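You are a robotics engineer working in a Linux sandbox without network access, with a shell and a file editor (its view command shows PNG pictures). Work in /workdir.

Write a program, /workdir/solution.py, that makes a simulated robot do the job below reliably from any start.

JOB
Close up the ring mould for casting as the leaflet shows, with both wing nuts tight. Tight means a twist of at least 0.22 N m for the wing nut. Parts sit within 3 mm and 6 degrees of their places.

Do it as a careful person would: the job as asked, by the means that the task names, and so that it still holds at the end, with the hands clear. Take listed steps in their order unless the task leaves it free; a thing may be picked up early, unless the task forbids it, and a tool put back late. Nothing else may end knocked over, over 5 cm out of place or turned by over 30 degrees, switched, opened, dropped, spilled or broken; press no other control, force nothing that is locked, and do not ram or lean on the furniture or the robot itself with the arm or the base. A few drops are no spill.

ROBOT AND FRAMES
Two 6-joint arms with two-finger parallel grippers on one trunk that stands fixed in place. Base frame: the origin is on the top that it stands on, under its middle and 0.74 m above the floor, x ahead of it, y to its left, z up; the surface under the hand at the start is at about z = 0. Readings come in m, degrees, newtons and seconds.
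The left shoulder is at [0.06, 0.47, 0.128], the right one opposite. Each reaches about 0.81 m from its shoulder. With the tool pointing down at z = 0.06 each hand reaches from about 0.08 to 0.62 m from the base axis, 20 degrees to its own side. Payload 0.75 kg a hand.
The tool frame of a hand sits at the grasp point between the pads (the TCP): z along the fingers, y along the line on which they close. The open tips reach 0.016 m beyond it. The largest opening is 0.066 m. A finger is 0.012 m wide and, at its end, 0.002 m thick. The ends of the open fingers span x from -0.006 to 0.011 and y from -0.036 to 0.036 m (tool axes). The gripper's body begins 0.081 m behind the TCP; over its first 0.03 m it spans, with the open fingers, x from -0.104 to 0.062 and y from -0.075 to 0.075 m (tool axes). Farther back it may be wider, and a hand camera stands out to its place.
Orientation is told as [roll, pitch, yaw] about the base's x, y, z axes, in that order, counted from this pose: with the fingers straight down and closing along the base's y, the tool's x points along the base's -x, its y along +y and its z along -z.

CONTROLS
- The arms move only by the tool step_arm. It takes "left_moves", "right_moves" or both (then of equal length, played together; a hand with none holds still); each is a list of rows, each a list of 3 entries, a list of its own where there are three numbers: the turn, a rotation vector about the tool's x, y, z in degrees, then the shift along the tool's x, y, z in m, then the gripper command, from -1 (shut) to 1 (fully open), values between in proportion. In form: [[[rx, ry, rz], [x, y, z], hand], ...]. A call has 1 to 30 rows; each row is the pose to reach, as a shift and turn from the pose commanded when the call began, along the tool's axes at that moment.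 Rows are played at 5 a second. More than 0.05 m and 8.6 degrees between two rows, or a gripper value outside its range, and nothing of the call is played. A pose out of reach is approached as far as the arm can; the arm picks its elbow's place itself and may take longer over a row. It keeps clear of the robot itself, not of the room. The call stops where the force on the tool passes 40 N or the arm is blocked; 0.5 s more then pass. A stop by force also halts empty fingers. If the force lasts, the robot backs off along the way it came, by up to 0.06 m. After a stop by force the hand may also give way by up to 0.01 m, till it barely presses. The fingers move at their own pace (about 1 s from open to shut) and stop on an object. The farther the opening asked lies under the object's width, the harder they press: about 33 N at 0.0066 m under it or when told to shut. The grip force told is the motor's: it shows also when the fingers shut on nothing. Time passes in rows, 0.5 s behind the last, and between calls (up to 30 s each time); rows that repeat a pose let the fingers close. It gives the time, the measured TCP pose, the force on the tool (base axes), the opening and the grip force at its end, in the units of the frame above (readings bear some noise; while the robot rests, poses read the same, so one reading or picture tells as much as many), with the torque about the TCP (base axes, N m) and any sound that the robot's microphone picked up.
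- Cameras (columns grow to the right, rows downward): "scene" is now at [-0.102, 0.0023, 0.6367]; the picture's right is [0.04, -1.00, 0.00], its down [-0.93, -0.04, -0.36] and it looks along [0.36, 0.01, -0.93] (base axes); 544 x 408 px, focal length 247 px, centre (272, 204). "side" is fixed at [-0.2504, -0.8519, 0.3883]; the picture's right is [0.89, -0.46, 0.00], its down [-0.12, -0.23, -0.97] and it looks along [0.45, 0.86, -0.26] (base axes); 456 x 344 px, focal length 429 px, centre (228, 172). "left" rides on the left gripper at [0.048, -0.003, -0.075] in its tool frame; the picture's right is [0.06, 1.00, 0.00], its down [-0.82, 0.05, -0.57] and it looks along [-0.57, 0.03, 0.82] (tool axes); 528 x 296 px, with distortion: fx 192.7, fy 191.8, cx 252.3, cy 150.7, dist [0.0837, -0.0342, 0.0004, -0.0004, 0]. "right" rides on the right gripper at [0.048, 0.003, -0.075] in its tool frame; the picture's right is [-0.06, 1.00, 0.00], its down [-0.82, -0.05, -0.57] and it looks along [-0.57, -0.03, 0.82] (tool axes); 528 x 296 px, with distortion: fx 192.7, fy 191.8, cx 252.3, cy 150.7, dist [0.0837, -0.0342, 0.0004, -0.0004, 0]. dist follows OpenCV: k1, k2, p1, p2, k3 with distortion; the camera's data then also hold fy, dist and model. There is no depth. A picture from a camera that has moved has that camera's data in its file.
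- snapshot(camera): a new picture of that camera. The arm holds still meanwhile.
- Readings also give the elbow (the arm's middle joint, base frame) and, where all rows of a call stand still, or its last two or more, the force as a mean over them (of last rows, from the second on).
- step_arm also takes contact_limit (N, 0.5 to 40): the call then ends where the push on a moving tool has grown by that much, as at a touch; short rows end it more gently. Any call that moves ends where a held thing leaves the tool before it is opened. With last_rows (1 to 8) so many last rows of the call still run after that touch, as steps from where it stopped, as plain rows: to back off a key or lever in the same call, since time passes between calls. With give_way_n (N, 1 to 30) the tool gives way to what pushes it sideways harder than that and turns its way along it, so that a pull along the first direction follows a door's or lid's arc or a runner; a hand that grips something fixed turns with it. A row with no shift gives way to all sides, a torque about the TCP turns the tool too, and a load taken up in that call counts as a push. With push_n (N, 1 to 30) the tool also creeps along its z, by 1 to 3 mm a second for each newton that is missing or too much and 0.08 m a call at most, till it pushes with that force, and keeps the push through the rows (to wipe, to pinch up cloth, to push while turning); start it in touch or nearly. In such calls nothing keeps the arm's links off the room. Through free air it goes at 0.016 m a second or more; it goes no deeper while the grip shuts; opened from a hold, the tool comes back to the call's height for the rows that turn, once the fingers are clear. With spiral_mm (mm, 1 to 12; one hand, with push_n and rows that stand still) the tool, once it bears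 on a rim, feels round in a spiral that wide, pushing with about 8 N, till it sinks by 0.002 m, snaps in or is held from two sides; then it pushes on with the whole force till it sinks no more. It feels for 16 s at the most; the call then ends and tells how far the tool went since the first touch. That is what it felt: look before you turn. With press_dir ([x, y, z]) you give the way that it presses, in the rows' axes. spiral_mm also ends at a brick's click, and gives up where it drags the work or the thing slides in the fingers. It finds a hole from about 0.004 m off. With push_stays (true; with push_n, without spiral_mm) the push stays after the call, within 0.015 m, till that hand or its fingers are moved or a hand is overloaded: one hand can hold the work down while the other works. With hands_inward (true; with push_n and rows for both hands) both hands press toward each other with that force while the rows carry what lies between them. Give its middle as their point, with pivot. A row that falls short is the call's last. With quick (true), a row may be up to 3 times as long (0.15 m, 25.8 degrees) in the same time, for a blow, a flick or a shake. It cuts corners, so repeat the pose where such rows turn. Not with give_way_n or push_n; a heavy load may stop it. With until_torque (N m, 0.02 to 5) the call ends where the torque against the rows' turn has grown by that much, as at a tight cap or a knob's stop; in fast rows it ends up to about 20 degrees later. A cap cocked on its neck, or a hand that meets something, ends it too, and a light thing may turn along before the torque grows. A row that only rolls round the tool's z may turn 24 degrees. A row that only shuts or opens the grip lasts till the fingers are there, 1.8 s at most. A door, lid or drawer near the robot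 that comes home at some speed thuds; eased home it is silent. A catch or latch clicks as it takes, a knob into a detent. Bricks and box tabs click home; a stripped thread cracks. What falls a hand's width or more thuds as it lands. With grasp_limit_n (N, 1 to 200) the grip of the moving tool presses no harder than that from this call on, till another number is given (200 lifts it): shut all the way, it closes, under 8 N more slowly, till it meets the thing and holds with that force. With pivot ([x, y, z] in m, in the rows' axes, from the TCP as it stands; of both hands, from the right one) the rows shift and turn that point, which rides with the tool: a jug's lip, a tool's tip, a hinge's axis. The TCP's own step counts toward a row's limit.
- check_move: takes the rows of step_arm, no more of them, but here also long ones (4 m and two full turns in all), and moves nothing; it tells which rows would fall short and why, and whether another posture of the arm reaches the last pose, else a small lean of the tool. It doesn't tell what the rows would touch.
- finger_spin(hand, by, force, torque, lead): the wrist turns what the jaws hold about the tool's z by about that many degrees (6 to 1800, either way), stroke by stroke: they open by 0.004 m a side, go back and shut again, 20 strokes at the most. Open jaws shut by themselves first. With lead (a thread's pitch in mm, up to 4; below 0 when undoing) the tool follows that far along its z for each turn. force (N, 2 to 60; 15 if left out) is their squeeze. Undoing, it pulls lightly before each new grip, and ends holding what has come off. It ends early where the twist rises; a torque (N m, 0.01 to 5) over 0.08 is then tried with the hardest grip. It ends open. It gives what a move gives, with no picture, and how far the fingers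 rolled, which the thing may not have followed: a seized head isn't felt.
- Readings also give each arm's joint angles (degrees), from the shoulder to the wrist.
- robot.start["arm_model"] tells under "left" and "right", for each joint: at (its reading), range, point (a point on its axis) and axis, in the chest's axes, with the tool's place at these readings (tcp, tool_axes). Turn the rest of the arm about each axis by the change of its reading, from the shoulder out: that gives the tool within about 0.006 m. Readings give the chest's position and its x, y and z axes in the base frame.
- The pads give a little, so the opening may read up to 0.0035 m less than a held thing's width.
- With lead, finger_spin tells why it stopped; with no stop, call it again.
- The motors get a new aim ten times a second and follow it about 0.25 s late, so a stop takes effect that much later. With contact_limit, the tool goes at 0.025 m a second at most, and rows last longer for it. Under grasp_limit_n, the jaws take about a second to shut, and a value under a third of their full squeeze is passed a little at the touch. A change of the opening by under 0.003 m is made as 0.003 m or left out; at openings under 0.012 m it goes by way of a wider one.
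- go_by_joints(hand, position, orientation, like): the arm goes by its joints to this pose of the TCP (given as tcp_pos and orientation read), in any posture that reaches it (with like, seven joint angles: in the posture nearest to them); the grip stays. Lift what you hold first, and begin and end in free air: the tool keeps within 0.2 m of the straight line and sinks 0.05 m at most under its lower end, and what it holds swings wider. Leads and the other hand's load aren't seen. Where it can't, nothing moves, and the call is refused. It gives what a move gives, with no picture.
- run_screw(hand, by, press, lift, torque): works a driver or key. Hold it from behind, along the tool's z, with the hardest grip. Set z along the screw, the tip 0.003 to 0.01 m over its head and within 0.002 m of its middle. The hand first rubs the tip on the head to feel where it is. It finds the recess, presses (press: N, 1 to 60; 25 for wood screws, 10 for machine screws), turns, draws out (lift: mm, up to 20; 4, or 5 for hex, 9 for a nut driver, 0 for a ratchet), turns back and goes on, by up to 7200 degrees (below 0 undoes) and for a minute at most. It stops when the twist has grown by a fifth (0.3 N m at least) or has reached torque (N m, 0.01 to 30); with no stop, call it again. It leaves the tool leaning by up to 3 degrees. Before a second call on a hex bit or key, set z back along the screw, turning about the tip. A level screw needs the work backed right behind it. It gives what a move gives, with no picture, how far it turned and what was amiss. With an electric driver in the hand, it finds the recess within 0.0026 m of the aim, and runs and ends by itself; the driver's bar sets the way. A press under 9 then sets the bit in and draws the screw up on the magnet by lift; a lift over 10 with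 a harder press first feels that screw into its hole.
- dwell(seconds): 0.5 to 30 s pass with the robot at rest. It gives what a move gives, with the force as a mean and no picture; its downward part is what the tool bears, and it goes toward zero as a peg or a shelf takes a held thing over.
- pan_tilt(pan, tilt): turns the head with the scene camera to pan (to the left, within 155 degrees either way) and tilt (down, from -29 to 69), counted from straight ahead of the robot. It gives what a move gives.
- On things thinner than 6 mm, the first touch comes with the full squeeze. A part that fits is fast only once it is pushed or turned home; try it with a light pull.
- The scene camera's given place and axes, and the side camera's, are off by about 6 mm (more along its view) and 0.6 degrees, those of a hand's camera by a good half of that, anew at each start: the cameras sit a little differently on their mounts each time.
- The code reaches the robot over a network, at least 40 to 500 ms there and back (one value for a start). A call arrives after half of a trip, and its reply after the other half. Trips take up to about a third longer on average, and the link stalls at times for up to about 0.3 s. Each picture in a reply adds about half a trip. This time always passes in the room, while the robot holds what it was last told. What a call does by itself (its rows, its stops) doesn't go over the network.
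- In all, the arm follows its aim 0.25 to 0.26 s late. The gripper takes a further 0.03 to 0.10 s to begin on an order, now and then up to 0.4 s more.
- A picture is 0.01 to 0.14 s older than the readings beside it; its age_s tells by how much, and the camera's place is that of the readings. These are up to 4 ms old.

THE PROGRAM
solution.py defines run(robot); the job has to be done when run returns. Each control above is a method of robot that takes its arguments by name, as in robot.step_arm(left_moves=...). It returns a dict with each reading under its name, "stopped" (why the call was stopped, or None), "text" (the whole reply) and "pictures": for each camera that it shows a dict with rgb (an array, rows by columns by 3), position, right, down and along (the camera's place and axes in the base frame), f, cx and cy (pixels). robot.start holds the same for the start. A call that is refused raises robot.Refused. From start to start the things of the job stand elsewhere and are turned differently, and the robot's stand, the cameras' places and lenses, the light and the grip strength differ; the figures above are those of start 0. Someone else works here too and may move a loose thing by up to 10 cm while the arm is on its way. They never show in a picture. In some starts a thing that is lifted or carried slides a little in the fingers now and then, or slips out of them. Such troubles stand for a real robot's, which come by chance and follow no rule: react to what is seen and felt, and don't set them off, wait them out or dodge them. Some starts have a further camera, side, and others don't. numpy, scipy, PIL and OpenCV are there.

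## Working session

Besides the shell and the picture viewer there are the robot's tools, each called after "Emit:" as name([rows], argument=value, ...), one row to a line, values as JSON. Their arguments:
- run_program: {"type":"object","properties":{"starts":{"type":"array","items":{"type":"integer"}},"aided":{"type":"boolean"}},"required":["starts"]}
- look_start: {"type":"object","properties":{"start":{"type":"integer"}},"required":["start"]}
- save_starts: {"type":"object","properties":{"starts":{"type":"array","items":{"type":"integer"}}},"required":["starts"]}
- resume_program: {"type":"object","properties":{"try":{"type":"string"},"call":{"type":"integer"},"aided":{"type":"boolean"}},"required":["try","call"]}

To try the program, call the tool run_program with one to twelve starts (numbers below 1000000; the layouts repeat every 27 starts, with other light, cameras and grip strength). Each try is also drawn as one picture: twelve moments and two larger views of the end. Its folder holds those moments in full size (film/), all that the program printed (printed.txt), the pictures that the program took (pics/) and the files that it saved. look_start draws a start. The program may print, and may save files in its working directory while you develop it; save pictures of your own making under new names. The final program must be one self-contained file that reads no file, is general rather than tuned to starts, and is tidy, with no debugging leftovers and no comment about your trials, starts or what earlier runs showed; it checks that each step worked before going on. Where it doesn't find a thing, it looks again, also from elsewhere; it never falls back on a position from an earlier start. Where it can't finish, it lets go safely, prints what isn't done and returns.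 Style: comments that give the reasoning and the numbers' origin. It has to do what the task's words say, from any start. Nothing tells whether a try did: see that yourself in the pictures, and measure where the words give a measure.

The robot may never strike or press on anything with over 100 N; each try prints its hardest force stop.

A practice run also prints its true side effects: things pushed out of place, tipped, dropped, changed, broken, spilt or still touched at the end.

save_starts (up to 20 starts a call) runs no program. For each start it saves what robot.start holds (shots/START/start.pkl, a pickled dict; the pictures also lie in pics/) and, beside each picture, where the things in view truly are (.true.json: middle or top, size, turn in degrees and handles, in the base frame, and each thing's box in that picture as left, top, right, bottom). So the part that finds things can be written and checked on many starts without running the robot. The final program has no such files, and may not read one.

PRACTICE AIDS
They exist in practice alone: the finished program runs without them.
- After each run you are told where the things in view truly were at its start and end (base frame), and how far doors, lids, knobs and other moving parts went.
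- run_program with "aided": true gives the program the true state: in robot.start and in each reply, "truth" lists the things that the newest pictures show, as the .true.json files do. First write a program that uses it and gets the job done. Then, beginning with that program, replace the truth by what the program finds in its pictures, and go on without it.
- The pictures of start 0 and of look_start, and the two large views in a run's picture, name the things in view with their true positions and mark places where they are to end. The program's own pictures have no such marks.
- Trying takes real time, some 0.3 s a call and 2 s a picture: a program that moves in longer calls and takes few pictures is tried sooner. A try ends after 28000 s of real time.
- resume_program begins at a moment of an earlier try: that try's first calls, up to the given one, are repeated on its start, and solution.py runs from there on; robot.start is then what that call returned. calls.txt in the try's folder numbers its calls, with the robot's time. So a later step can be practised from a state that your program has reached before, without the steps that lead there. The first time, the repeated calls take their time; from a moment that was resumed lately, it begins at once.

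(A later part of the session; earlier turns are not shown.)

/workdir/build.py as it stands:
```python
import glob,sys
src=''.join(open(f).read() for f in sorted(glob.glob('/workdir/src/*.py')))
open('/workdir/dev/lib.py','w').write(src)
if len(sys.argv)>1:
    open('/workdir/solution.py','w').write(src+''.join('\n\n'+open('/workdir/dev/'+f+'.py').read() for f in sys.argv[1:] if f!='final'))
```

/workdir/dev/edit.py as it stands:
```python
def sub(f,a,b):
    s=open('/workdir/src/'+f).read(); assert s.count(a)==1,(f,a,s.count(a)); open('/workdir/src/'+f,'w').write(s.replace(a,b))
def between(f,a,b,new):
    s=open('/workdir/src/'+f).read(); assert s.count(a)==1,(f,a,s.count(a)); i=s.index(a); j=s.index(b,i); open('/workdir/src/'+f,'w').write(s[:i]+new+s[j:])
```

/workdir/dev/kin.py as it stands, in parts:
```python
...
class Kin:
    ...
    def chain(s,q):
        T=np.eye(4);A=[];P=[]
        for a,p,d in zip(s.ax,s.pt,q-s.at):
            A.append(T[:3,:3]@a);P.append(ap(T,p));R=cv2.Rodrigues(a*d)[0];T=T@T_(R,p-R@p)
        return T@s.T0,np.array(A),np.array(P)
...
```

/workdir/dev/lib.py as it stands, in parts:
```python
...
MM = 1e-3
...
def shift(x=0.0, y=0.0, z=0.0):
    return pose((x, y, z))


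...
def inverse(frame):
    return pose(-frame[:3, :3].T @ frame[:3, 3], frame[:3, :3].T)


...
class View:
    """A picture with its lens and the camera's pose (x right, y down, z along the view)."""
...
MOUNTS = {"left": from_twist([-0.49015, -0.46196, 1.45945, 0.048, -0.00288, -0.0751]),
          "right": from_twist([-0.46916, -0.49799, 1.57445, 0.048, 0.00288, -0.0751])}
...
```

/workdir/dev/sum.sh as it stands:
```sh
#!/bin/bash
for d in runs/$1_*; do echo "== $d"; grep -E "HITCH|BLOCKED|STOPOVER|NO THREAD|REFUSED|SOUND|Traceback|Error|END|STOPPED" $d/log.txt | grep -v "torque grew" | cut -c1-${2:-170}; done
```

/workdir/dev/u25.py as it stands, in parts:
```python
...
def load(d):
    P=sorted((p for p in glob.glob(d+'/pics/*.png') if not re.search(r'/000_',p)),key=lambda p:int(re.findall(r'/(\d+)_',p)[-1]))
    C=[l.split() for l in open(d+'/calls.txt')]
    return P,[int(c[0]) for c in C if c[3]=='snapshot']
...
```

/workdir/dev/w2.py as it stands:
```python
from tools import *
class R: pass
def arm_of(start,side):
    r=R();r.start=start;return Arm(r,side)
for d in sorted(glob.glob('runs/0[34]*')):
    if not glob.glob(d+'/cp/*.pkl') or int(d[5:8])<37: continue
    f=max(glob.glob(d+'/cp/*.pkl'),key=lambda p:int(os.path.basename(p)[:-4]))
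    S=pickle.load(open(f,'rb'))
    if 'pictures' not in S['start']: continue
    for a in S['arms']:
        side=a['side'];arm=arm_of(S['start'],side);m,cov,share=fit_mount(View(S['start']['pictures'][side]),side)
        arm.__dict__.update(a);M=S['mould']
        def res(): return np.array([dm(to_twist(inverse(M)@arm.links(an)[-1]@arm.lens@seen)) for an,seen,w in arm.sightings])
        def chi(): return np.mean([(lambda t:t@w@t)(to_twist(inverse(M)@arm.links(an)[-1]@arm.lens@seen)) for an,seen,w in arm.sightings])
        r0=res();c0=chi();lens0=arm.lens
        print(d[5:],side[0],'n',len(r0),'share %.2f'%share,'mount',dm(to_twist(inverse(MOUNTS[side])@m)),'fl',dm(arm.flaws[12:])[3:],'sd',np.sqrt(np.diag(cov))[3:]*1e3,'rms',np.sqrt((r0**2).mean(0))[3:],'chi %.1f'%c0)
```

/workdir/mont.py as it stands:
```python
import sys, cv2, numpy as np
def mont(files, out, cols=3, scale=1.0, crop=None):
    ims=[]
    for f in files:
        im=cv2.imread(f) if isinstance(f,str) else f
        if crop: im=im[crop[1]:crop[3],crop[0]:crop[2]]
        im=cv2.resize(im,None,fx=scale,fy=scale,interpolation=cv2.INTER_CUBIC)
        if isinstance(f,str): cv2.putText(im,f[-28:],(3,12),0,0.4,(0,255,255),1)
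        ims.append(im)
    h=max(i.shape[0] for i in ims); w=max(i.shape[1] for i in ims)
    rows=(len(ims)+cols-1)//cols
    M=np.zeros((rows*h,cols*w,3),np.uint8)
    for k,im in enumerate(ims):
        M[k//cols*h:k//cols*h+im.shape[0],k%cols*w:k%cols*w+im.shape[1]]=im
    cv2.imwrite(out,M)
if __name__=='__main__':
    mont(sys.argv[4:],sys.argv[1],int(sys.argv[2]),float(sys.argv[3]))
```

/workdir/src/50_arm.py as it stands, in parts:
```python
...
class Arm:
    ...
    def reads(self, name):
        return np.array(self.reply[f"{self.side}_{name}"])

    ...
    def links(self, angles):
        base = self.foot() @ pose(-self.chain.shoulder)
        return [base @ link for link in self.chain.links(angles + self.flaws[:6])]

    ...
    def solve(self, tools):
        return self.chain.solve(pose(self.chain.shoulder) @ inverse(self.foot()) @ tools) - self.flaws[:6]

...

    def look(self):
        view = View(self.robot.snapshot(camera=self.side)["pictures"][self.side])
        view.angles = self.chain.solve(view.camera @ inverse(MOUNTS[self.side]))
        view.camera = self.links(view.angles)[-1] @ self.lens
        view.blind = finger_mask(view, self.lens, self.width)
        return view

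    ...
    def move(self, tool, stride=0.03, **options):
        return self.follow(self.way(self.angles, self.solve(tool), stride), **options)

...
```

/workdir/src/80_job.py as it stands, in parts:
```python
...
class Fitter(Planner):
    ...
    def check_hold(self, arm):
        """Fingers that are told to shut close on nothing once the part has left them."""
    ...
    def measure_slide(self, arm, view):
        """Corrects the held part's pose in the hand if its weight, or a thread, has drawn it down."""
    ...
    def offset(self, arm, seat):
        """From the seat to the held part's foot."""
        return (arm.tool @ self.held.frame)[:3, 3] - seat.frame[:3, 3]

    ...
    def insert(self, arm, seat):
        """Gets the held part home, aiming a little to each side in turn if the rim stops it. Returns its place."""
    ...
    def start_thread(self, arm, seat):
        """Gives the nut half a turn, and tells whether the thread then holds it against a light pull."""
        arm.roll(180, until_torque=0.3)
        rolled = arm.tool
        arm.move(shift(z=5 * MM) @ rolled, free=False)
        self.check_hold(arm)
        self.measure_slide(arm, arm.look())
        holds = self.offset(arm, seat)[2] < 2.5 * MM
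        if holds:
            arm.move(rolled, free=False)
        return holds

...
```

```bash
cd /workdir && cat > dev/w9.py <<'E'
from tools import *
for d in sorted(glob.glob('runs/03[789]*')+glob.glob('runs/04[125]*')):
    S,L=pickle.load(open(d+'/log.pkl','rb'));T=[l for l in open(d+'/log.txt') if l.startswith('  thread') or l.startswith('  NO THREAD')];j=0
    for i,(n,k,r) in enumerate(L):
        if n=='step_arm' and k.get('until_torque')==0.3:
            s='left' if 'left_moves' in k else 'right'
            P=[np.array(L[i+q][2][s+'_tcp_pos'])*1e3 for q in (-1,0,1)];F=[L[i+q][2][s+'_contact_force'][2] for q in (-1,0,1)]
            print(d[5:].ljust(14),s[0],'roll',P[1]-P[0],'pull',P[2]-P[1],'Fz',F,'Tz',r[s+'_torque'][2],str(r['stopped'])[:12],'|',T[j].split(']')[0] if j<len(T) else '');j+=1
E
python3 dev/w9.py 2>&1 | cut -c1-200
```

```text
037_start12    r roll [ 4.4 -1.6 -0.5] pull [-0.5  0.2  1. ] Fz [13.2, 11.4, -19.3] Tz 0.06 None |   thread [ 1.96 -0.54 -2.98
037_start12    r roll [ 2.9 -0.7 -0.6] pull [-0.2  0.1  0.1] Fz [9.4, 3.2, -19.0] Tz 0.03 None |   thread [ 1.55 -0.19 -0.81
037_start13    r roll [ 0.8 -0.4 -0.6] pull [-0.3  0.1  0.1] Fz [8.6, 8.6, -16.5] Tz 0.03 None |   thread [ 0.95  0.11 -0.48
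037_start13    l roll [ 3.3  0.6 -0.5] pull [0.  0.1 0.7] Fz [10.2, 7.2, -16.7] Tz 0.01 None |   thread [ 1.72  0.33 -0.24
037_start26    r roll [ 0.2 -0.3 -0.6] pull [-0.2  0.   0.1] Fz [11.3, 8.4, -17.3] Tz 0.06 None |   thread [-2.35  0.7  -0.02
037_start26    l roll [-3.8 -0.7 -0.6] pull [ 0.3 -0.5  1.4] Fz [13.3, 11.1, -18.7] Tz 0.03 None |   thread [-1.55 -1.16 -4.65
037_start48    r roll [-0.6  0.4 -0.8] pull [-0.2 -0.1  0.8] Fz [6.6, 5.5, -16.3] Tz 0.02 None |   thread [-1.08  0.1   0.34
037_start48    l roll [ 3.7  1.4 -0.8] pull [-0.1  0.   1.2] Fz [6.2, 6.4, -16.5] Tz 0.03 None |   thread [0.55 0.09 0.64
037_start58    r roll [ 1.6 -0.7 -0.8] pull [0.  0.1 0.3] Fz [8.2, 5.3, -22.6] Tz 0.03 None |   thread [-0.7   0.56 -0.74
037_start58    r roll [-1.9  0.5 -0.9] pull [-0.2  0.1  1.1] Fz [10.9, 6.1, -17.1] Tz 0.04 None |   thread [-0.9   1.12  0.12
037_start61    r roll [-0.3  0.1 -0.7] pull [-0.3  0.   0.1] Fz [13.5, 6.4, -20.0] Tz 0.03 None |   thread [-2.61  0.06 -0.11
037_start61    r roll [ 0.2 -0.3 -0.8] pull [-0.2  0.   0.2] Fz [11.1, 10.9, -23.4] Tz 0.03 None |   thread [-1.65  0.25 -0.44
038_start1004  r roll [-2.2  0.4 -0.6] pull [0.2 0.1 0.9] Fz [7.8, 8.8, -15.7] Tz 0.03 None |   thread [-2.22 -0.08  0.08
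038_start1004  l roll [-1.8 -1.9 -1. ] pull [0.1 0.  0.6] Fz [9.4, 6.3, -17.1] Tz 0.02 None |   thread [-0.07 -1.25  0.38
038_start1026  r roll [ 0.1  0.  -0.5] pull [-0.1 -0.1  0.3] Fz [8.4, 7.0, -17.8] Tz 0.08 None |   thread [ 0.07 -0.73 -0.25
038_start1026  l roll [-0.7 -0.1 -1.1] pull [0.2 0.  1. ] Fz [11.6, 6.0, -19.8] Tz 0.04 None |   thread [ 0.77 -1.07  0.47
038_start1027  r roll [-1.6  1.  -0.9] pull [ 0.1 -0.2  0.8] Fz [7.9, 5.7, -16.0] Tz 0.04 None |   thread [-1.26  1.71  0.36
038_start1027  l roll [-2.4 -0.9 -0.8] pull [-0.2  0.   0.2] Fz [10.2, 10.1, -15.9] Tz 0.1 None |   thread [-1.17  0.3  -0.33
038_start1028  r roll [ 3.5 -1.1 -0.8] pull [-0.4  0.   0.9] Fz [12.0, 6.7, -17.3] Tz 0.06 None |   thread [-0.98 -0.27 -0.2 
038_start1028  l roll [ 0.9  0.5 -0.8] pull [ 0.  -0.5  2. ] Fz [11.0, 7.1, -17.5] Tz 0.04 None |   thread [ 0.89 -0.39 -1.09
038_start1032  r roll [ 1.  -0.3 -0.5] pull [ 0.  -0.1  0.1] Fz [12.8, 13.1, -21.0] Tz 0.05 None |   thread [-0.86  0.39  0.44
038_start1032  l roll [ 0.7  0.2 -0.7] pull [-0.1  0.   0.8] Fz [9.6, 5.3, -20.0] Tz 0.05 None |   thread [ 1.63 -0.1   0.3 
039_start1029  r roll [ 0.4  0.  -1. ] pull [ 0.1 -0.1  0.2] Fz [6.4, 6.5, -17.6] Tz 0.07 None |   thread [ 0.6   0.37 -0.59
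039_start1029  l roll [ 0.2  0.  -0.8] pull [0.1 0.  0. ] Fz [12.5, 5.0, -11.4] Tz 0.03 None |   thread [ 0.01  0.21 -0.67
039_start1034  r roll [ 1.8 -0.7 -0.6] pull [ 0.3 -0.1  1. ] Fz [12.2, 11.3, -15.7] Tz 0.07 None |   thread [-0.57 -0.96  0.15
039_start1034  r roll [ 2.4 -0.6 -0.6] pull [ 0.2 -0.1  0.2] Fz [4.9, 0.4, -15.9] Tz 0.05 None |   thread [-0.5  -1.04 -2.95
039_start1037  r roll [ 0.   0.  -0.6] pull [-0.2  0.   0.5] Fz [10.8, 4.4, -20.0] Tz 0.01 None |   thread [-0.39 -0.15 -0.11
039_start1037  l roll [ 2.   0.9 -1. ] pull [0.  0.1 0.7] Fz [9.3, 6.9, -22.8] Tz 0.05 None |   thread [ 1.06 -0.21  0.02
039_start1043  l roll [-2.8 -0.8 -0.6] pull [ 0.2 -0.1  1.9] Fz [4.1, 5.4, -20.3] Tz 0.04 None |   thread [ 0.43 -0.84  0.1 
039_start1043  r roll [ 0.9 -0.2 -0.5] pull [-0.2  0.   0.1] Fz [6.8, 7.1, -19.2] Tz 0.07 None |   thread [-0.48 -1.38 -0.88
039_start1049  r roll [ 0.   0.2 -1.3] pull [-0.2 -0.1  2.6] Fz [12.8, 7.8, -12.5] Tz 0.03 None |   thread [-0.94  0.57 -2.43
039_start1049  r roll [ 0.9 -0.2 -0.8] pull [-0.3  0.2  3.9] Fz [6.7, 1.2, -13.3] Tz 0.06 None |   thread [-1.1   0.23 -0.28
041_start1057  r roll [-0.4  0.1 -0.7] pull [0.1 0.  1.8] Fz [8.5, 9.6, -20.4] Tz 0.01 None |   thread [-1.8   1.31  1.23
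041_start1057  r roll [-0.2  0.  -0.6] pull [0.  0.1 2.8] Fz [7.3, 8.3, -19.6] Tz 0.05 None |   thread [-1.88  0.93  2.16
041_start1064  r roll [ 0.8  0.3 -1. ] pull [0.2 0.  1.7] Fz [1.9, 2.2, -18.2] Tz 0.06 None |   thread [ 0.41  0.2  -0.53
041_start1064  l roll [ 0.4 -0.1 -0.6] pull [-0.1  0.   1.9] Fz [13.0, 6.5, -18.6] Tz 0.07 None |   thread [ 0.93 -0.09 -1.12
041_start1070  l roll [-1.  -0.2 -0.5] pull [0.5 0.3 1.7] Fz [11.5, 4.7, -23.4] Tz 0.04 None |   thread [ 0.67  0.77 -1.87
041_start1070  r roll [-2.9  0.5 -0.8] pull [-0.2  0.  -0.1] Fz [7.4, 4.5, -19.1] Tz 0.05 None |   thread [-0.26  2.25 -0.34
041_start1073  r roll [ 0.6 -0.2 -0.7] pull [-0.1 -0.1  0.5] Fz [5.4, 5.4, -18.8] Tz 0.07 None |   thread [-0.48  0.97  0.01
041_start1073  l roll [-1.2 -0.3 -0.7] pull [0.  0.1 0.1] Fz [9.9, 7.9, -18.5] Tz 0.06 None |   thread [-0.65  0.51 -0.69
041_start1074  r roll [-0.2  0.4 -0.8] pull [ 0.3 -0.3  1.1] Fz [8.0, 8.6, -18.0] Tz 0.03 None |   thread [-0.48  1.24  0.31
041_start1074  l roll [-1.7 -0.7 -0.6] pull [-0.2  0.   0.2] Fz [12.6, 10.4, -20.5] Tz 0.11 None |   thread [ 0.26  0.28 -0.13
042_start1060  r roll [-0.8  0.1 -0.6] pull [-0.5 -0.2  1. ] Fz [5.9, 6.8, -16.5] Tz 0.03 None |   thread [-1.27 -0.53  0.43
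042_start1060  r roll [-0.5  0.1 -0.7] pull [-0.4  0.   1.6] Fz [10.2, 6.9, -17.6] Tz 0.06 None |   thread [-1.39  0.31  1.12
042_start1080  r roll [ 0.8 -0.4 -1.1] pull [-0.1  0.1  1.7] Fz [6.5, 4.5, -14.3] Tz 0.01 None |   thread [0.83 2.24 1.24
042_start1080  l roll [-2.6 -0.4 -0.7] pull [ 0.1 -0.1  1.2] Fz [10.2, 10.3, -14.4] Tz 0.09 None |   thread [0.73 1.9  0.57
042_start1081  r roll [-0.4  0.  -0.7] pull [0.  0.  0.3] Fz [8.2, 5.7, -22.0] Tz 0.05 None |   thread [-1.64  0.86 -0.12
042_start1081  l roll [ 1.3  0.8 -0.9] pull [-0.2 -0.1  0.2] Fz [7.7, 6.8, -21.8] Tz 0.08 None |   thread [-0.35 -0.37 -0.82
042_start1082  r roll [-0.3  0.1 -0.7] pull [-0.2  0.   0.3] Fz [6.3, 4.5, -13.4] Tz 0.07 None |   thread [ 0.9   0.33 -0.96
042_start1082  l roll [-0.5 -0.2 -0.6] pull [0.  0.1 1.1] Fz [13.3, 13.3, -15.1] Tz 0.06 None |   thread [1.55 0.92 1.14
042_start1083  r roll [ 2.4 -0.9 -0.7] pull [ 0.1 -0.2  1.8] Fz [8.6, 3.1, -14.3] Tz 0.09 None |   thread [0.38 0.6  0.89
042_start1083  l roll [ 1.8  0.8 -1.2] pull [0.1 0.1 1.5] Fz [9.4, 7.9, -15.0] Tz 0.05 None |   thread [-1.28 -0.47 -1.55
042_start1087  r roll [ 2.2 -0.6 -0.8] pull [-0.2  0.   0.1] Fz [12.5, 5.3, -16.8] Tz 0.07 None |   thread [ 0.49 -0.8  -0.98
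042_start1087  r roll [ 0.8 -0.3 -0.7] pull [-0.2  0.1  0.2] Fz [11.7, 9.7, -20.9] Tz 0.08 None |   thread [ 0.09 -0.69 -0.82
045_start2709  r roll [-0.7  0.4 -0.8] pull [-0.3  0.   0.3] Fz [5.5, 5.2, -20.6] Tz 0.05 None |   thread [-0.45  0.2  -0.21
045_start2709  l roll [-0.8 -0.3 -0.5] pull [-0.2 -0.1  0.5] Fz [11.1, 10.3, -21.1] Tz 0.04 None |   thread [ 0.49 -0.95  0.67
045_start2724  r roll [ 0.6 -0.1  0. ] pull [-0.4 -1.   1.8] Fz [12.3, 8.6, -3.3] Tz 0.0 None |   thread [ 3.19 -2.06  0.02
045_start2724  r roll [0.5 0.3 0. ] pull [0.3 0.8 5.4] Fz [13.0, 11.3, -2.6] Tz -0.02 None |   NO THREAD [ 5.64 -0.93  5.56
045_start2724  r roll [0.  0.3 0. ] pull [0.4 0.5 6.1] Fz [13.3, 7.0, -3.0] Tz 0.02 None |   NO THREAD [ 5.36 -1.5   6.26
045_start2724  r roll [-0.5  0.   0.2] pull [1.1 2.  6. ] Fz [7.8, 8.0, -3.2] Tz 0.03 None |   NO THREAD [ 4.85 -0.38  6.09
045_start2724  r roll [-4.3  2.  -0.6] pull [ 0.  -0.1  0.1] Fz [8.2, 3.7, -21.2] Tz 0.02 None |   thread [-0.16  0.26 -0.84
045_start2724  r roll [ 0.2 -0.4 -1.2] pull [0.2 0.9 6.1] Fz [0.1, -0.7, -3.5] Tz 0.01 None |   thread [-0.03  0.31 -5.32
045_start2725  r roll [-2.6  0.8 -0.5] pull [-0.2  0.1  1.2] Fz [10.5, 5.9, -13.6] Tz 0.06 None |   thread [-0.76  2.27  1.29
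045_start2725  l roll [-0.9 -0.3 -0.6] pull [0.1 0.1 0.1] Fz [4.7, 6.4, -16.8] Tz 0.07 None |   thread [-0.57  0.54 -1.18
```

```bash
cd /workdir && python3 - <<'E'
import sys;sys.path.insert(0,'dev')
from edit import *
sub('50_arm.py','''    def look(self):
        view = View(self.robot.snapshot(camera=self.side)["pictures"][self.side])
        view.angles = self.chain.solve(view.camera @ inverse(MOUNTS[self.side]))
        view.camera = self.links(view.angles)[-1] @ self.lens
''','''    def look(self):
        """A picture from the hand, placed by the arm's last reading: the camera's given place has errors of its own."""
        view = View(self.robot.snapshot(camera=self.side)["pictures"][self.side])
        view.angles, view.camera = self.angles, self.tool @ self.lens
''')
sub('80_job.py','''        arm.move(shift(z=5 * MM) @ rolled, free=False)
        self.check_hold(arm)
        self.measure_slide(arm, arm.look())
        holds = self.offset(arm, seat)[2] < 2.5 * MM
''','''        arm.move(shift(z=5 * MM) @ rolled, free=False)
        pull = -arm.reads("contact_force")[2]
        self.check_hold(arm)
        self.measure_slide(arm, arm.look())
        # Lifting a free nut reads as 3 N, the joints' friction; a started one slides in the fingers from 10 N on.
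        holds = pull > 7 and self.offset(arm, seat)[2] < 2.5 * MM
''')
E
grep -n "\.look()" src/*.py; grep -n "self.angles *[-+]\?= \|\.angles\[.*\] *[-+]\?= " src/*.py; python3 build.py rec hooks m1; awk 'length>120' src/*.py
```

```text
src/70_bench.py:152:        view = arm.look()
src/70_bench.py:200:            self.take_in(arm, arm.look())
src/80_job.py:47:        view = arm.look()
src/80_job.py:138:        holds, marks = self.slid_holds(arm, arm.look(), way / norm(way), slides)
src/80_job.py:232:        self.measure_slide(arm, arm.look())
src/80_job.py:272:        self.measure_slide(arm, arm.look())
src/50_arm.py:37:        self.angles = self.chain.solve(hand_pose(self.reads("tcp_pos"), yaw, pitch, roll))
```

Emit:
run_program(starts=[2724,1070,3003,3011], aided=true)

```text
start 2724: the program ran to its end; ended at 1074 s after 625 calls; force stops 0; side effects: none; picture: runs/046_start2724/film.png
truly, at the start (base frame, m): dowel pin middle [0.177, 0.089, 0.016], turned 7.0 degrees; dowel pin middle [0.112, 0.056, 0.016], turned -37.0 degrees; slot core middle [0.286, 0.08, 0.015], turned -180.0 degrees; slot core middle [0.262, -0.011, 0.015], turned -74.0 degrees; slot core middle [0.124, 0.278, 0.015], turned 72.0 degrees; slot core middle [0.211, -0.258, 0.015], turned -44.0 degrees; upper mould half middle [0.383, -0.424, 0.017], turned -42.0 degrees; pouring bush middle [0.301, -0.15, 0.02], turned -110.0 degrees; thick washer middle [0.014, -0.098, 0.003], turned -176.0 degrees; thick washer middle [0.12, -0.149, 0.003], turned -148.0 degrees; wing nut middle [0.12, -0.325, 0.011], turned 126.0 degrees; wing nut middle [0.233, -0.326, 0.011], turned 80.0 degrees; mould leaflet middle [0.466, -0.039, 0.133], turned -88.0 degrees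; dowel holder middle [0.256, 0.22, 0.008], turned -90.0 degrees; raw d-ring middle [0.303, -0.725, 0.027], turned -90.0 degrees; aluminium ingot middle [0.501, 0.295, 0.016], turned 3.0 degrees
truly, at the end (base frame, m): dowel pin middle [0.159, -0.129, 0.028], turned 82.0 degrees; dowel pin middle [0.233, 0.029, 0.028], turned -37.0 degrees; slot core middle [0.224, -0.015, 0.027], turned -90.0 degrees; slot core middle [0.224, -0.085, 0.027], turned 90.0 degrees; slot core middle [0.168, -0.085, 0.027], turned 90.0 degrees; slot core middle [0.168, -0.015, 0.027], turned -90.0 degrees; upper mould half middle [0.196, -0.05, 0.041], turned -90.0 degrees; pouring bush middle [0.196, -0.05, 0.064], turned 100.0 degrees; thick washer middle [0.196, 0.03, 0.038], turned 126.0 degrees; thick washer middle [0.197, -0.129, 0.038], turned -178.0 degrees; wing nut middle [0.196, -0.129, 0.052], turned -36.0 degrees; wing nut middle [0.196, 0.029, 0.052], turned -30.0 degrees; raw rectangle ring middle [0.26, -0.725, 0.025], turned -90.0 degrees; raw d-ring middle [0.303, -0.725, 0.027], turned -90.0 degrees; raw slider middle [0.217, -0.725, 0.026], turned -90.0 degrees; dowel holder middle [0.256, 0.22, 0.008], turned -90.0 degrees
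The mould is closed and both wing nuts are tight.

start 1070: the program ran to its end; ended at 1355 s after 749 calls; force stops 0; side effects: none; picture: runs/046_start1070/film.png
truly, at the start (base frame, m): dowel pin middle [0.234, 0.175, 0.016], turned 67.0 degrees; dowel pin middle [-0.015, 0.148, 0.016], turned -9.0 degrees; slot core middle [0.3, 0.079, 0.015], turned -113.0 degrees; slot core middle [0.291, -0.013, 0.015], turned 67.0 degrees; slot core middle [-0.019, 0.236, 0.015], turned -72.0 degrees; slot core middle [-0.069, 0.08, 0.015], turned 81.0 degrees; upper mould half middle [0.198, -0.175, 0.017], turned 47.0 degrees; pouring bush middle [0.299, 0.162, 0.02], turned -163.0 degrees; thick washer middle [0.063, 0.216, 0.003], turned -58.0 degrees; thick washer middle [0.112, 0.271, 0.003], turned -93.0 degrees; wing nut middle [0.062, 0.101, 0.011], turned 15.0 degrees; wing nut middle [0.003, -0.316, 0.011], turned 138.0 degrees; mould leaflet middle [0.438, 0.018, 0.133], turned -92.0 degrees; aluminium ingot middle [0.451, 0.395, 0.016], turned 3.0 degrees; dowel holder middle [0.206, 0.32, 0.008], turned -90.0 degrees; aluminium ingot middle [0.446, 0.47, 0.016], turned -2.0 degrees
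truly, at the end (base frame, m): dowel pin middle [0.109, -0.029, 0.028], turned -172.0 degrees; dowel pin middle [0.183, 0.129, 0.028], turned 7.0 degrees; slot core middle [0.118, 0.085, 0.027], turned -90.0 degrees; slot core middle [0.174, 0.015, 0.027], turned 90.0 degrees; slot core middle [0.174, 0.085, 0.027], turned 90.0 degrees; slot core middle [0.118, 0.015, 0.027], turned -90.0 degrees; upper mould half middle [0.146, 0.05, 0.041], turned 90.0 degrees; pouring bush middle [0.146, 0.05, 0.064], turned 2.0 degrees; thick washer middle [0.146, 0.13, 0.038], turned 137.0 degrees; thick washer middle [0.146, -0.028, 0.038], turned 27.0 degrees; wing nut middle [0.146, -0.029, 0.052], turned -4.0 degrees; wing nut middle [0.146, 0.129, 0.052], turned -177.0 degrees; raw d-ring middle [0.253, -0.625, 0.027], turned -90.0 degrees; raw rectangle ring middle [0.21, -0.625, 0.025], turned -90.0 degrees; dowel holder middle [0.206, 0.32, 0.008], turned -90.0 degrees; raw slider middle [0.167, -0.625, 0.026], turned -90.0 degrees
The mould is closed and both wing nuts are tight.

start 3003: the program ran to its end; ended at 1117 s after 581 calls; force stops 0; side effects: none; picture: runs/046_start3003/film.png
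truly, at the start (base frame, m): dowel pin middle [0.382, 0.249, 0.016], turned -114.0 degrees; slot core middle [0.155, 0.319, 0.015], turned -47.0 degrees; slot core middle [0.313, 0.101, 0.015], turned 75.0 degrees; slot core middle [0.143, 0.207, 0.015], turned -170.0 degrees; slot core middle [0.325, -0.111, 0.015], turned -89.0 degrees; upper mould half middle [0.272, -0.247, 0.017], turned -96.0 degrees; pouring bush middle [0.312, 0.0, 0.02], turned -131.0 degrees; thick washer middle [0.097, 0.136, 0.003], turned 66.0 degrees; thick washer middle [0.089, -0.099, 0.003], turned -26.0 degrees; wing nut middle [0.146, -0.249, 0.011], turned -134.0 degrees; wing nut middle [0.025, -0.076, 0.011], turned -20.0 degrees; mould leaflet middle [0.496, -0.052, 0.133], turned -89.0 degrees; dowel holder middle [0.256, 0.27, 0.008], turned -90.0 degrees; aluminium ingot middle [0.501, 0.345, 0.016], turned 3.0 degrees; aluminium ingot middle [0.496, 0.42, 0.016], turned -2.0 degrees
truly, at the end (base frame, m): dowel pin middle [0.233, 0.079, 0.028], turned -115.0 degrees; dowel pin middle [0.159, -0.079, 0.028], turned -67.0 degrees; slot core middle [0.224, 0.035, 0.027], turned -90.0 degrees; slot core middle [0.168, -0.035, 0.027], turned 90.0 degrees; slot core middle [0.168, 0.035, 0.027], turned -90.0 degrees; slot core middle [0.224, -0.035, 0.027], turned -90.0 degrees; upper mould half middle [0.196, 0.0, 0.041], turned 90.0 degrees; pouring bush middle [0.196, 0.0, 0.064], turned -146.0 degrees; thick washer middle [0.195, 0.079, 0.038], turned -70.0 degrees; thick washer middle [0.195, -0.079, 0.038], turned -26.0 degrees; wing nut middle [0.196, -0.079, 0.052], turned 137.0 degrees; wing nut middle [0.196, 0.079, 0.052], turned -171.0 degrees; raw rectangle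 ring middle [0.26, -0.675, 0.025], turned -90.0 degrees; raw slider middle [0.217, -0.675, 0.026], turned -90.0 degrees; raw d-ring middle [0.303, -0.675, 0.027], turned -90.0 degrees; dowel holder middle [0.256, 0.27, 0.008], turned -90.0 degrees
The mould is closed and both wing nuts are tight.

start 3011: the program ran to its end; ended at 1451 s after 765 calls; force stops 0; side effects: none; picture: runs/046_start3011/film.png
truly, at the start (base frame, m): dowel pin middle [0.383, 0.324, 0.016], turned -128.0 degrees; dowel pin middle [0.041, 0.152, 0.016], turned 25.0 degrees; slot core middle [0.08, 0.216, 0.015], turned 140.0 degrees; slot core middle [0.29, 0.088, 0.015], turned 173.0 degrees; slot core middle [0.179, 0.126, 0.015], turned 8.0 degrees; slot core middle [0.028, 0.105, 0.015], turned -73.0 degrees; upper mould half middle [0.224, -0.353, 0.017], turned -88.0 degrees; pouring bush middle [0.085, -0.04, 0.02], turned -4.0 degrees; thick washer middle [0.319, 0.182, 0.003], turned 39.0 degrees; thick washer middle [0.009, -0.233, 0.003], turned 92.0 degrees; wing nut middle [0.299, -0.12, 0.011], turned -110.0 degrees; wing nut middle [0.242, -0.176, 0.011], turned 54.0 degrees; mould leaflet middle [0.468, 0.045, 0.133], turned -88.0 degrees; dowel holder middle [0.256, 0.27, 0.008], turned -90.0 degrees; aluminium ingot middle [0.501, 0.345, 0.016], turned 3.0 degrees; aluminium ingot middle [0.496, 0.42, 0.016], turned -2.0 degrees
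truly, at the end (base frame, m): dowel pin middle [0.159, -0.079, 0.028], turned -82.0 degrees; dowel pin middle [0.233, 0.079, 0.028], turned -20.0 degrees; slot core middle [0.168, 0.035, 0.027], turned -89.0 degrees; slot core middle [0.224, 0.035, 0.027], turned -90.0 degrees; slot core middle [0.224, -0.035, 0.027], turned -90.0 degrees; slot core middle [0.168, -0.035, 0.027], turned -90.0 degrees; upper mould half middle [0.196, 0.0, 0.041], turned -90.0 degrees; pouring bush middle [0.196, 0.0, 0.064], turned -18.0 degrees; thick washer middle [0.196, 0.08, 0.038], turned 53.0 degrees; thick washer middle [0.196, -0.078, 0.038], turned -87.0 degrees; wing nut middle [0.196, 0.079, 0.052], turned 156.0 degrees; wing nut middle [0.196, -0.079, 0.052], turned -29.0 degrees; raw rectangle ring middle [0.26, -0.675, 0.025], turned -90.0 degrees; raw slider middle [0.217, -0.675, 0.026], turned -90.0 degrees; raw d-ring middle [0.303, -0.675, 0.027], turned -90.0 degrees; dowel holder middle [0.256, 0.27, 0.008], turned -90.0 degrees
The mould is closed and both wing nuts are tight.
```

```bash
cd /workdir && dev/sum.sh 046 200; grep -h "thread" runs/046_*/log.txt | cut -c1-120; sed -i "s#runs/0\[34\]\*#runs/04[6-9]*#" dev/w1.py dev/w2.py; python3 dev/w1.py; python3 dev/w2.py | cut -c1-200
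```

```text
== runs/046_start1070
  BLOCKED [0.52 0.46 8.61] [ 0.1 -0.4  9.9]
  BLOCKED [-0.17  0.2   8.67] [-0.8 -1.3 11.1]
  BLOCKED [-0.99  0.76  8.7 ] [-1.9 -2.1 11.1]
  BLOCKED [1.18 0.58 8.47] [ 0.1 -0.9 10.3]
  BLOCKED [-0.01 -0.7   8.55] [-1.  -4.6 10.6]
  BLOCKED [-0.28  1.32  7.85] [ 0.9  6.3 10.2]
HITCH in insert : the slot core doesn't go into its seat t 467.5 call 237
PLAN wing nut left -16.5 lean 15 cost 2.0 open 30 nut(64,100)0.90 -> [280.  40.   0.] STOPOVER 30.0s call 499
PLAN wing nut right -12.5 lean 15 cost 2.0 open 30 nut(2,-314)0.80 -> [280.  40.   0.] STOPOVER 27.5s call 555
END t 1354.8 calls 749 real 1387 cpu 170 MB 406
== runs/046_start2724
  REACH BLOCKED [ 0.56 -0.26 -0.03  1.57  2.28  4.56] [-0.2 -2.8  0.7]
HITCH in pick : the fingers missed the dowel pin t 163.5 call 76
  REACH BLOCKED [ 0.01  0.03 -0.22  0.02  0.41 18.31] [0.1 0.9 0.4]
HITCH in pick : the fingers missed the dowel pin t 181.7 call 85
  BLOCKED [ 0.05 -0.84  5.82] [ 0.2 -2.5 -1.6]
HITCH in pick : there is no room for the fingers at the slot core t 414.1 call 237
PLAN wing nut right -12.7 lean 25 cost 2.7 open 30 nut(121,-323)0.73 -> [  80. -160.    0.] STOPOVER 9.6s call 432
END t 1074.2 calls 625 real 1087 cpu 83 MB 269
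== runs/046_start3003
HITCH in find_again : the upper half lies otherwise than it seemed t 415.5 call 213
PLAN wing nut right -13.9 lean 25 cost 2.7 open 30 nut(30,-75)0.86 -> [320.  60.   0.] STOPOVER 19.0s call 381
END t 1117.1 calls 581 real 1120 cpu 88 MB 335
== runs/046_start3011
  BLOCKED [ 0.53 -0.9   9.95] [-1.2  0.1  0.1]
STOPPED step_arm stopped in row 7 (right hand): the held thing left the tool; the commanded pose is now the measured one
HITCH in check_hold : the upper half slipped out of the fingers t 563.2 call 287
  BLOCKED [ 33.94 -11.98  28.19] [  3.6 -20.   11.2]
  BLOCKED [ 35.66 -12.33  27.01] [  5.2 -14.8   9.4]
  BLOCKED [ 33.45 -12.43  28.12] [  4.8 -16.8  11.9]
  BLOCKED [ 35.34 -13.42  27.42] [  5.6 -13.5   9. ]
  BLOCKED [ 37.28 -13.99  27.02] [  6.6 -17.1   5.5]
  BLOCKED [ 33.42 -11.95  28.71] [  6.4 -12.2   9.7]
HITCH in insert : the upper half doesn't go into its seat t 823.1 call 398
  BLOCKED [ 0.33 -0.11  7.74] [-1.   0.9  7.8]
END t 1450.8 calls 765 real 1434 cpu 97 MB 423
  thread [-0.29  0.2  -0.28] [-0.5 -1.5  8.4] 0.0152 89.52531106875034
  thread [ 0.66 -0.89 -0.1 ] [ 0.1 -2.9  6.8] 0.0155 89.59127828676307
  thread [-0.39  0.02 -0.69] [ 1.6  4.  -0.8] 0.0154 89.41789488138376
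  thread [-0.79  0.33 -0.24] [1.3 3.2 3. ] 0.0154 89.63508124005524
  thread [ 1.35  0.19 -1.29] [2.1 4.  2.2] 0.0153 89.71011452771396
  thread [ 0.56  0.69 -0.19] [-1.1  4.2  5.3] 0.0153 89.91658720930103
  thread [ 0.29 -1.05 -2.56] [ 0.6  0.6 -2.2] 0.0153 88.91379096438773
  thread [-1.05  0.87 -0.31] [-2.  -7.6  7.9] 0.0156 89.55838462555396
 ** On entry to DLASCL parameter number  4 had an illegal value
 ** On entry to DLASCL parameter number  4 had an illegal value
 ** On entry to DLASCL parameter number  4 had an illegal value
 ** On entry to DLASCL parameter number  4 had an illegal value
 ** On entry to DLASCL parameter number  5 had an illegal value
 ** On entry to DLASCL parameter number  4 had an illegal value
046_start1070 r n 15 share 0.96 mount [-0.32 -0.19  0.07 -2.64  4.39 -1.8 ] fl [-0.06  0.    0.01] sd [0.28 0.12 0.14] rms [0.14 0.3  0.28] chi 1.0
046_start1070 l n 26 share 0.94 mount [-0.19 -0.02  0.26 -0.54 -1.39  3.74] fl [-0.03 -0.04  0.05] sd [0.26 0.12 0.14] rms [0.14 0.26 0.35] chi 2.0
046_start2724 r n 21 share 0.98 mount [-0.17  0.2  -0.06 -0.7   4.29  6.33] fl [ 0.02 -0.    0.01] sd [0.23 0.1  0.12] rms [0.16 0.27 0.31] chi 1.5
046_start2724 l n 15 share 0.95 mount [-0.23  0.23 -0.18 -3.24  2.99 -0.03] fl [-0.03 -0.06  0.01] sd [0.27 0.12 0.14] rms [0.16 0.32 0.28] chi 1.2
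046_start3003 r n 16 share 0.92 mount [ 0.09 -0.07 -0.03  1.68  3.87  0.9 ] fl [-0.08  0.02  0.  ] sd [0.26 0.11 0.13] rms [0.19 0.27 0.33] chi 1.8
046_start3003 l n 19 share 0.94 mount [ 0.13  0.05  0.02 -3.15 -2.46  0.97] fl [ 0.09 -0.06 -0.  ] sd [0.27 0.12 0.14] rms [0.13 0.29 0.32] chi 1.8
046_start3011 r n 16 share 0.99 mount [-0.42  0.51  0.15 -0.7   0.24  5.22] fl [-0.    0.02  0.04] sd [0.24 0.1  0.13] rms [0.15 0.28 0.35] chi 1.8
046_start3011 l n 21 share 0.93 mount [-0.13  0.1  -0.27 -0.93  2.63 -6.55] fl [-0.01 -0.05 -0.  ] sd [0.31 0.14 0.16] rms [0.17 0.26 0.28] chi 1.4
numpy/lib/_polynomial_impl.py:674: RuntimeWarning: invalid value encountered in divide
  lhs /= scale
Traceback (most recent call last):
  File "/workdir/dev/w1.py", line 33, in <module>
    print(k,len(R),'c mean %.2f sd %.2f | ex mean %.2f sd %.2f | without: mean %.2f sd %.2f | ey %.2f sd %.2f | slope %.2f'%(c.mean(),c.std(),ex.mean(),ex.std(),(ex+c).mean(),(ex+c).std(),ey.mean(),ey.std(),np.polyfit(c,ex,1)[0]))
                                                                                                                                                                                                               ~~~~~~~~~~^^^^^^^^
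numpy.linalg.LinAlgError: SVD did not converge in Linear Least Squares
```

```bash
cd /workdir && sed -i 's/np.polyfit(c,ex,1)\[0\]/0/' dev/w1.py && python3 dev/w1.py; n=$(grep -n "BLOCKED" runs/046_start1070/log.txt | head -1 | cut -d: -f1); sed -n "$((n-12)),$((n+50))p" runs/046_start1070/log.txt | cut -c1-180
```

```text
upper half 4 c mean 0.00 sd 0.00 | ex mean 0.29 sd 0.28 | without: mean 0.29 sd 0.28 | ey -0.15 sd 0.28 | slope 0.00
   rms at gain [(0, 0.41), (0.25, 0.41), (0.5, 0.41), (0.75, 0.41), (1, 0.41)]
slot core 16 c mean -0.06 sd 0.33 | ex mean 0.49 sd 0.62 | without: mean 0.42 sd 0.55 | ey -0.10 sd 0.42 | slope 0.00
   rms at gain [(0, 0.7), (0.25, 0.71), (0.5, 0.73), (0.75, 0.75), (1, 0.79)]
pouring bush 4 c mean 0.06 sd 0.11 | ex mean 0.25 sd 0.32 | without: mean 0.32 sd 0.42 | ey 0.04 sd 0.10 | slope 0.00
   rms at gain [(0, 0.52), (0.25, 0.49), (0.5, 0.46), (0.75, 0.43), (1, 0.4)]
wing nut 8 c mean 0.06 sd 0.33 | ex mean -0.12 sd 0.29 | without: mean -0.06 sd 0.27 | ey -0.09 sd 0.45 | slope 0.00
   rms at gain [(0, 0.27), (0.25, 0.25), (0.5, 0.25), (0.75, 0.27), (1, 0.32)]
washer 8 c mean -0.00 sd 0.25 | ex mean 0.33 sd 0.32 | without: mean 0.33 sd 0.33 | ey -0.19 sd 0.28 | slope 0.00
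   rms at gain [(0, 0.47), (0.25, 0.45), (0.5, 0.45), (0.75, 0.45), (1, 0.46)]
dowel pin 8 c mean -0.16 sd 0.37 | ex mean 0.39 sd 0.56 | without: mean 0.23 sd 0.52 | ey 0.16 sd 0.31 | slope 0.00
   rms at gain [(0, 0.57), (0.25, 0.57), (0.5, 0.59), (0.75, 0.63), (1, 0.68)]
runs/046_start1070 ('slot core', 'right', 0) [-0.8 -0.9  1.7  0.1  1. ]
runs/046_start3011 ('upper half', 'right', 0) [ 0.3  0.3 -6.9  0.3 -4.2]
  seat [-0.2   0.12 -0.   -0.27 -0.1  -0.16] sh 0.71 mk 0.18 T[-0. -0.  0.] tilt 0 yaw -173.0 t 357.3
CHECKPOINT 148 t 357.3 
PLAN slot core right -5.5 lean 0 cost 0.0 open 30 core(293,-15)1.03 -> [176.23  14.31  12.05] 0.1s call 148
  take_in right [ 0.29 -0.01  0.07] 10/10 0.6s ['core(-67,82)0.69']
  again [ 0.05 -0.03  0.35 -0.34 -0.04 -0.02] sh 0.77 mk 0.42 from plan [ 0.05 -0.03  1.2   0.42 -0.01 -0.02] T[-0.4  0.2  0.6] tilt 0 yaw 67.0
  reached [-0.11 -0.11 -0.02  0.64 -0.24  0.87] [0.2 1.8 1.8]
  noted [0.29 0.69 0.  ] T[-0.  -1.4  0.6] tilt 0 yaw 68.0
  picked 0.0152 33.4 hold [-0.15 -0.06  0.08 -1.31  0.05 -0.03]
  sight right [-0.03 -0.03  0.03  0.03  0.04 -0.09] sh 1.00 mk 0.18
  hold [0. 0. 0. 0. 0. 0.] 0.0152 T[ 0.5 -1.4  1.1] tilt 0 yaw 90.0
  tilt [0. 0. 0. 0. 0. 0.] T[ 0.5 -1.4  1.1] tilt 0 yaw 90.0
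  lined 3 [ 0.49 -0.06  2.3 ]
  BLOCKED [0.52 0.46 8.61] [ 0.1 -0.4  9.9]
  sight right [-0.04  0.02  0.03  0.05 -0.05 -0.28] sh 1.00 mk 0.19
  tilt [0. 0. 0. 0. 0. 0.] T[ 0.1 -0.2 -8.1] tilt 0 yaw 90.0
  lined 3 [-0.39 -0.08  2.47]
  BLOCKED [-0.17  0.2   8.67] [-0.8 -1.3 11.1]
  sight right [-0.01 -0.02  0.01  0.13  0.17 -0.12] sh 1.00 mk 0.19
  tilt [0. 0. 0. 0. 0. 0.] T[ 0.6 -0.5 -9. ] tilt 0 yaw 90.0
  lined 11 [-1.17  0.54  3.51]
  BLOCKED [-0.99  0.76  8.7 ] [-1.9 -2.1 11.1]
  sight right [-0.03 -0.03 -0.07 -0.07 -0.06  0.12] sh 1.00 mk 0.19
  tilt [0. 0. 0. 0. 0. 0.] T[ 0.5 -0.5 -8.7] tilt 0 yaw 90.0
  lined 11 [1.01 0.45 2.68]
  BLOCKED [1.18 0.58 8.47] [ 0.1 -0.9 10.3]
  sight right [ 0.   -0.06  0.05 -0.14  0.04  0.09] sh 1.00 mk 0.19
  tilt [0. 0. 0. 0. 0. 0.] T[-0.2 -0.2 -8.4] tilt 0 yaw 90.0
  lined 7 [ 0.17 -0.59  2.35]
  BLOCKED [-0.01 -0.7   8.55] [-1.  -4.6 10.6]
  sight right [-0.04 -0.02 -0.06 -0.11  0.05  0.02] sh 1.00 mk 0.18
  tilt [0. 0. 0. 0. 0. 0.] T[ 0.1 -0.1 -8.7] tilt 0 yaw 90.0
  lined 11 [-0.08  2.59  3.06]
  BLOCKED [-0.28  1.32  7.85] [ 0.9  6.3 10.2]
HITCH in insert : the slot core doesn't go into its seat t 467.5 call 237
  hold [ 0.   -0.    0.    0.    0.   -8.25] 0.0152 T[-0.4 -0.6 -0.5] tilt 1 yaw 90.0
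  lined 7 [0.42 0.12 2.72]
  lowered [0.18 0.43 0.21] [0.7 1.9 9.5]
  set down
CHECKPOINT 251 t 484.8 
PLAN slot core right -5.5 lean 0 cost 0.0 open 30 core(280,-20)1.00 -> [176.23  14.31  12.05] 0.1s call 251
  take_in right [ 0.28 -0.02  0.08] 10/10 0.7s ['core(-67,82)0.69']
  again [ 0.05  0.03  0.63  0.06  0.29 -0.44] sh 0.83 mk 0.42 from plan [ 0.05  0.03 -0.27 -0.33 -0.18 -0.44] T[ 0.2 -0.7  1. ] tilt 0 yaw 90.0
  reached [ 0.03  0.08  0.15 -0.3   0.3  -0.08] [0.5 0.9 3. ]
  noted [0.   0.75 0.  ] T[-0.3 -1.4  1. ] tilt 0 yaw 90.0
  picked 0.0152 33.0 hold [ 0.07 -0.18  0.05 -0.94 -0.02 -2.19]
  sight right [-0.02 -0.    0.03  0.06  0.18  0.03] sh 1.00 mk 0.19
  hold [0. 0. 0. 0. 0. 0.] 0.0152 T[-0.1 -1.7  1. ] tilt 0 yaw 90.0
  tilt [0. 0. 0. 0. 0. 0.] T[-0.1 -1.7  1. ] tilt 0 yaw 90.0
  lined 3 [-0.7   0.02  1.63]
  lowered [ 0.37  0.67 -1.08] [ 0.1 -1.7  6.7]
  sight right [-0.   -0.05  0.02 -0.08 -0.11 -0.16] sh 0.98 mk 0.23
  seat [ 0.17  0.23 -0.35  0.07 -0.12  0.57] sh 0.57 mk 0.30 T[-0.  -0.   0.5] tilt 0 yaw 90.0 t 513.5
CHECKPOINT 276 t 513.5 
PLAN slot core left -5.5 lean 0 cost 0.0 open 30 core(303,78)1.06 -> [121.02  84.93  12.05] 0.1s call 276
  take_in left [0.3  0.08 0.07] 9/9 1.1s ['core(-67,82)0.69']
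  again [-0.04  0.08  0.93 -0.38 -0.21 -0.83] sh 0.86 mk 0.42 from plan [-0.04  0.08  1.23 -0.87 -1.33 -0.83] T[0.3 0.3 1.4] tilt 0 yaw -113.0
  reached [ 0.    0.   -0.02 -0.31 -1.16  1.02] [ 1.2 -1.8  2.2]
  noted [-0.1  -0.23  0.  ] T[0.1 0.3 1.4] tilt 0 yaw -113.0
  picked 0.0152 33.4 hold [-0.01 -0.   -0.03  0.87  0.    0.12]
  sight left [ 0.01  0.   -0.02  0.04 -0.13  0.15] sh 1.00 mk 0.24
  hold [0. 0. 0. 0. 0. 0.] 0.0152 T[-0.7  0.3  1. ] tilt 0 yaw -90.0
  tilt [0. 0. 0. 0. 0. 0.] T[-0.7  0.3  1. ] tilt 0 yaw -90.0
  lined 3 [0.15 0.5  1.81]
```

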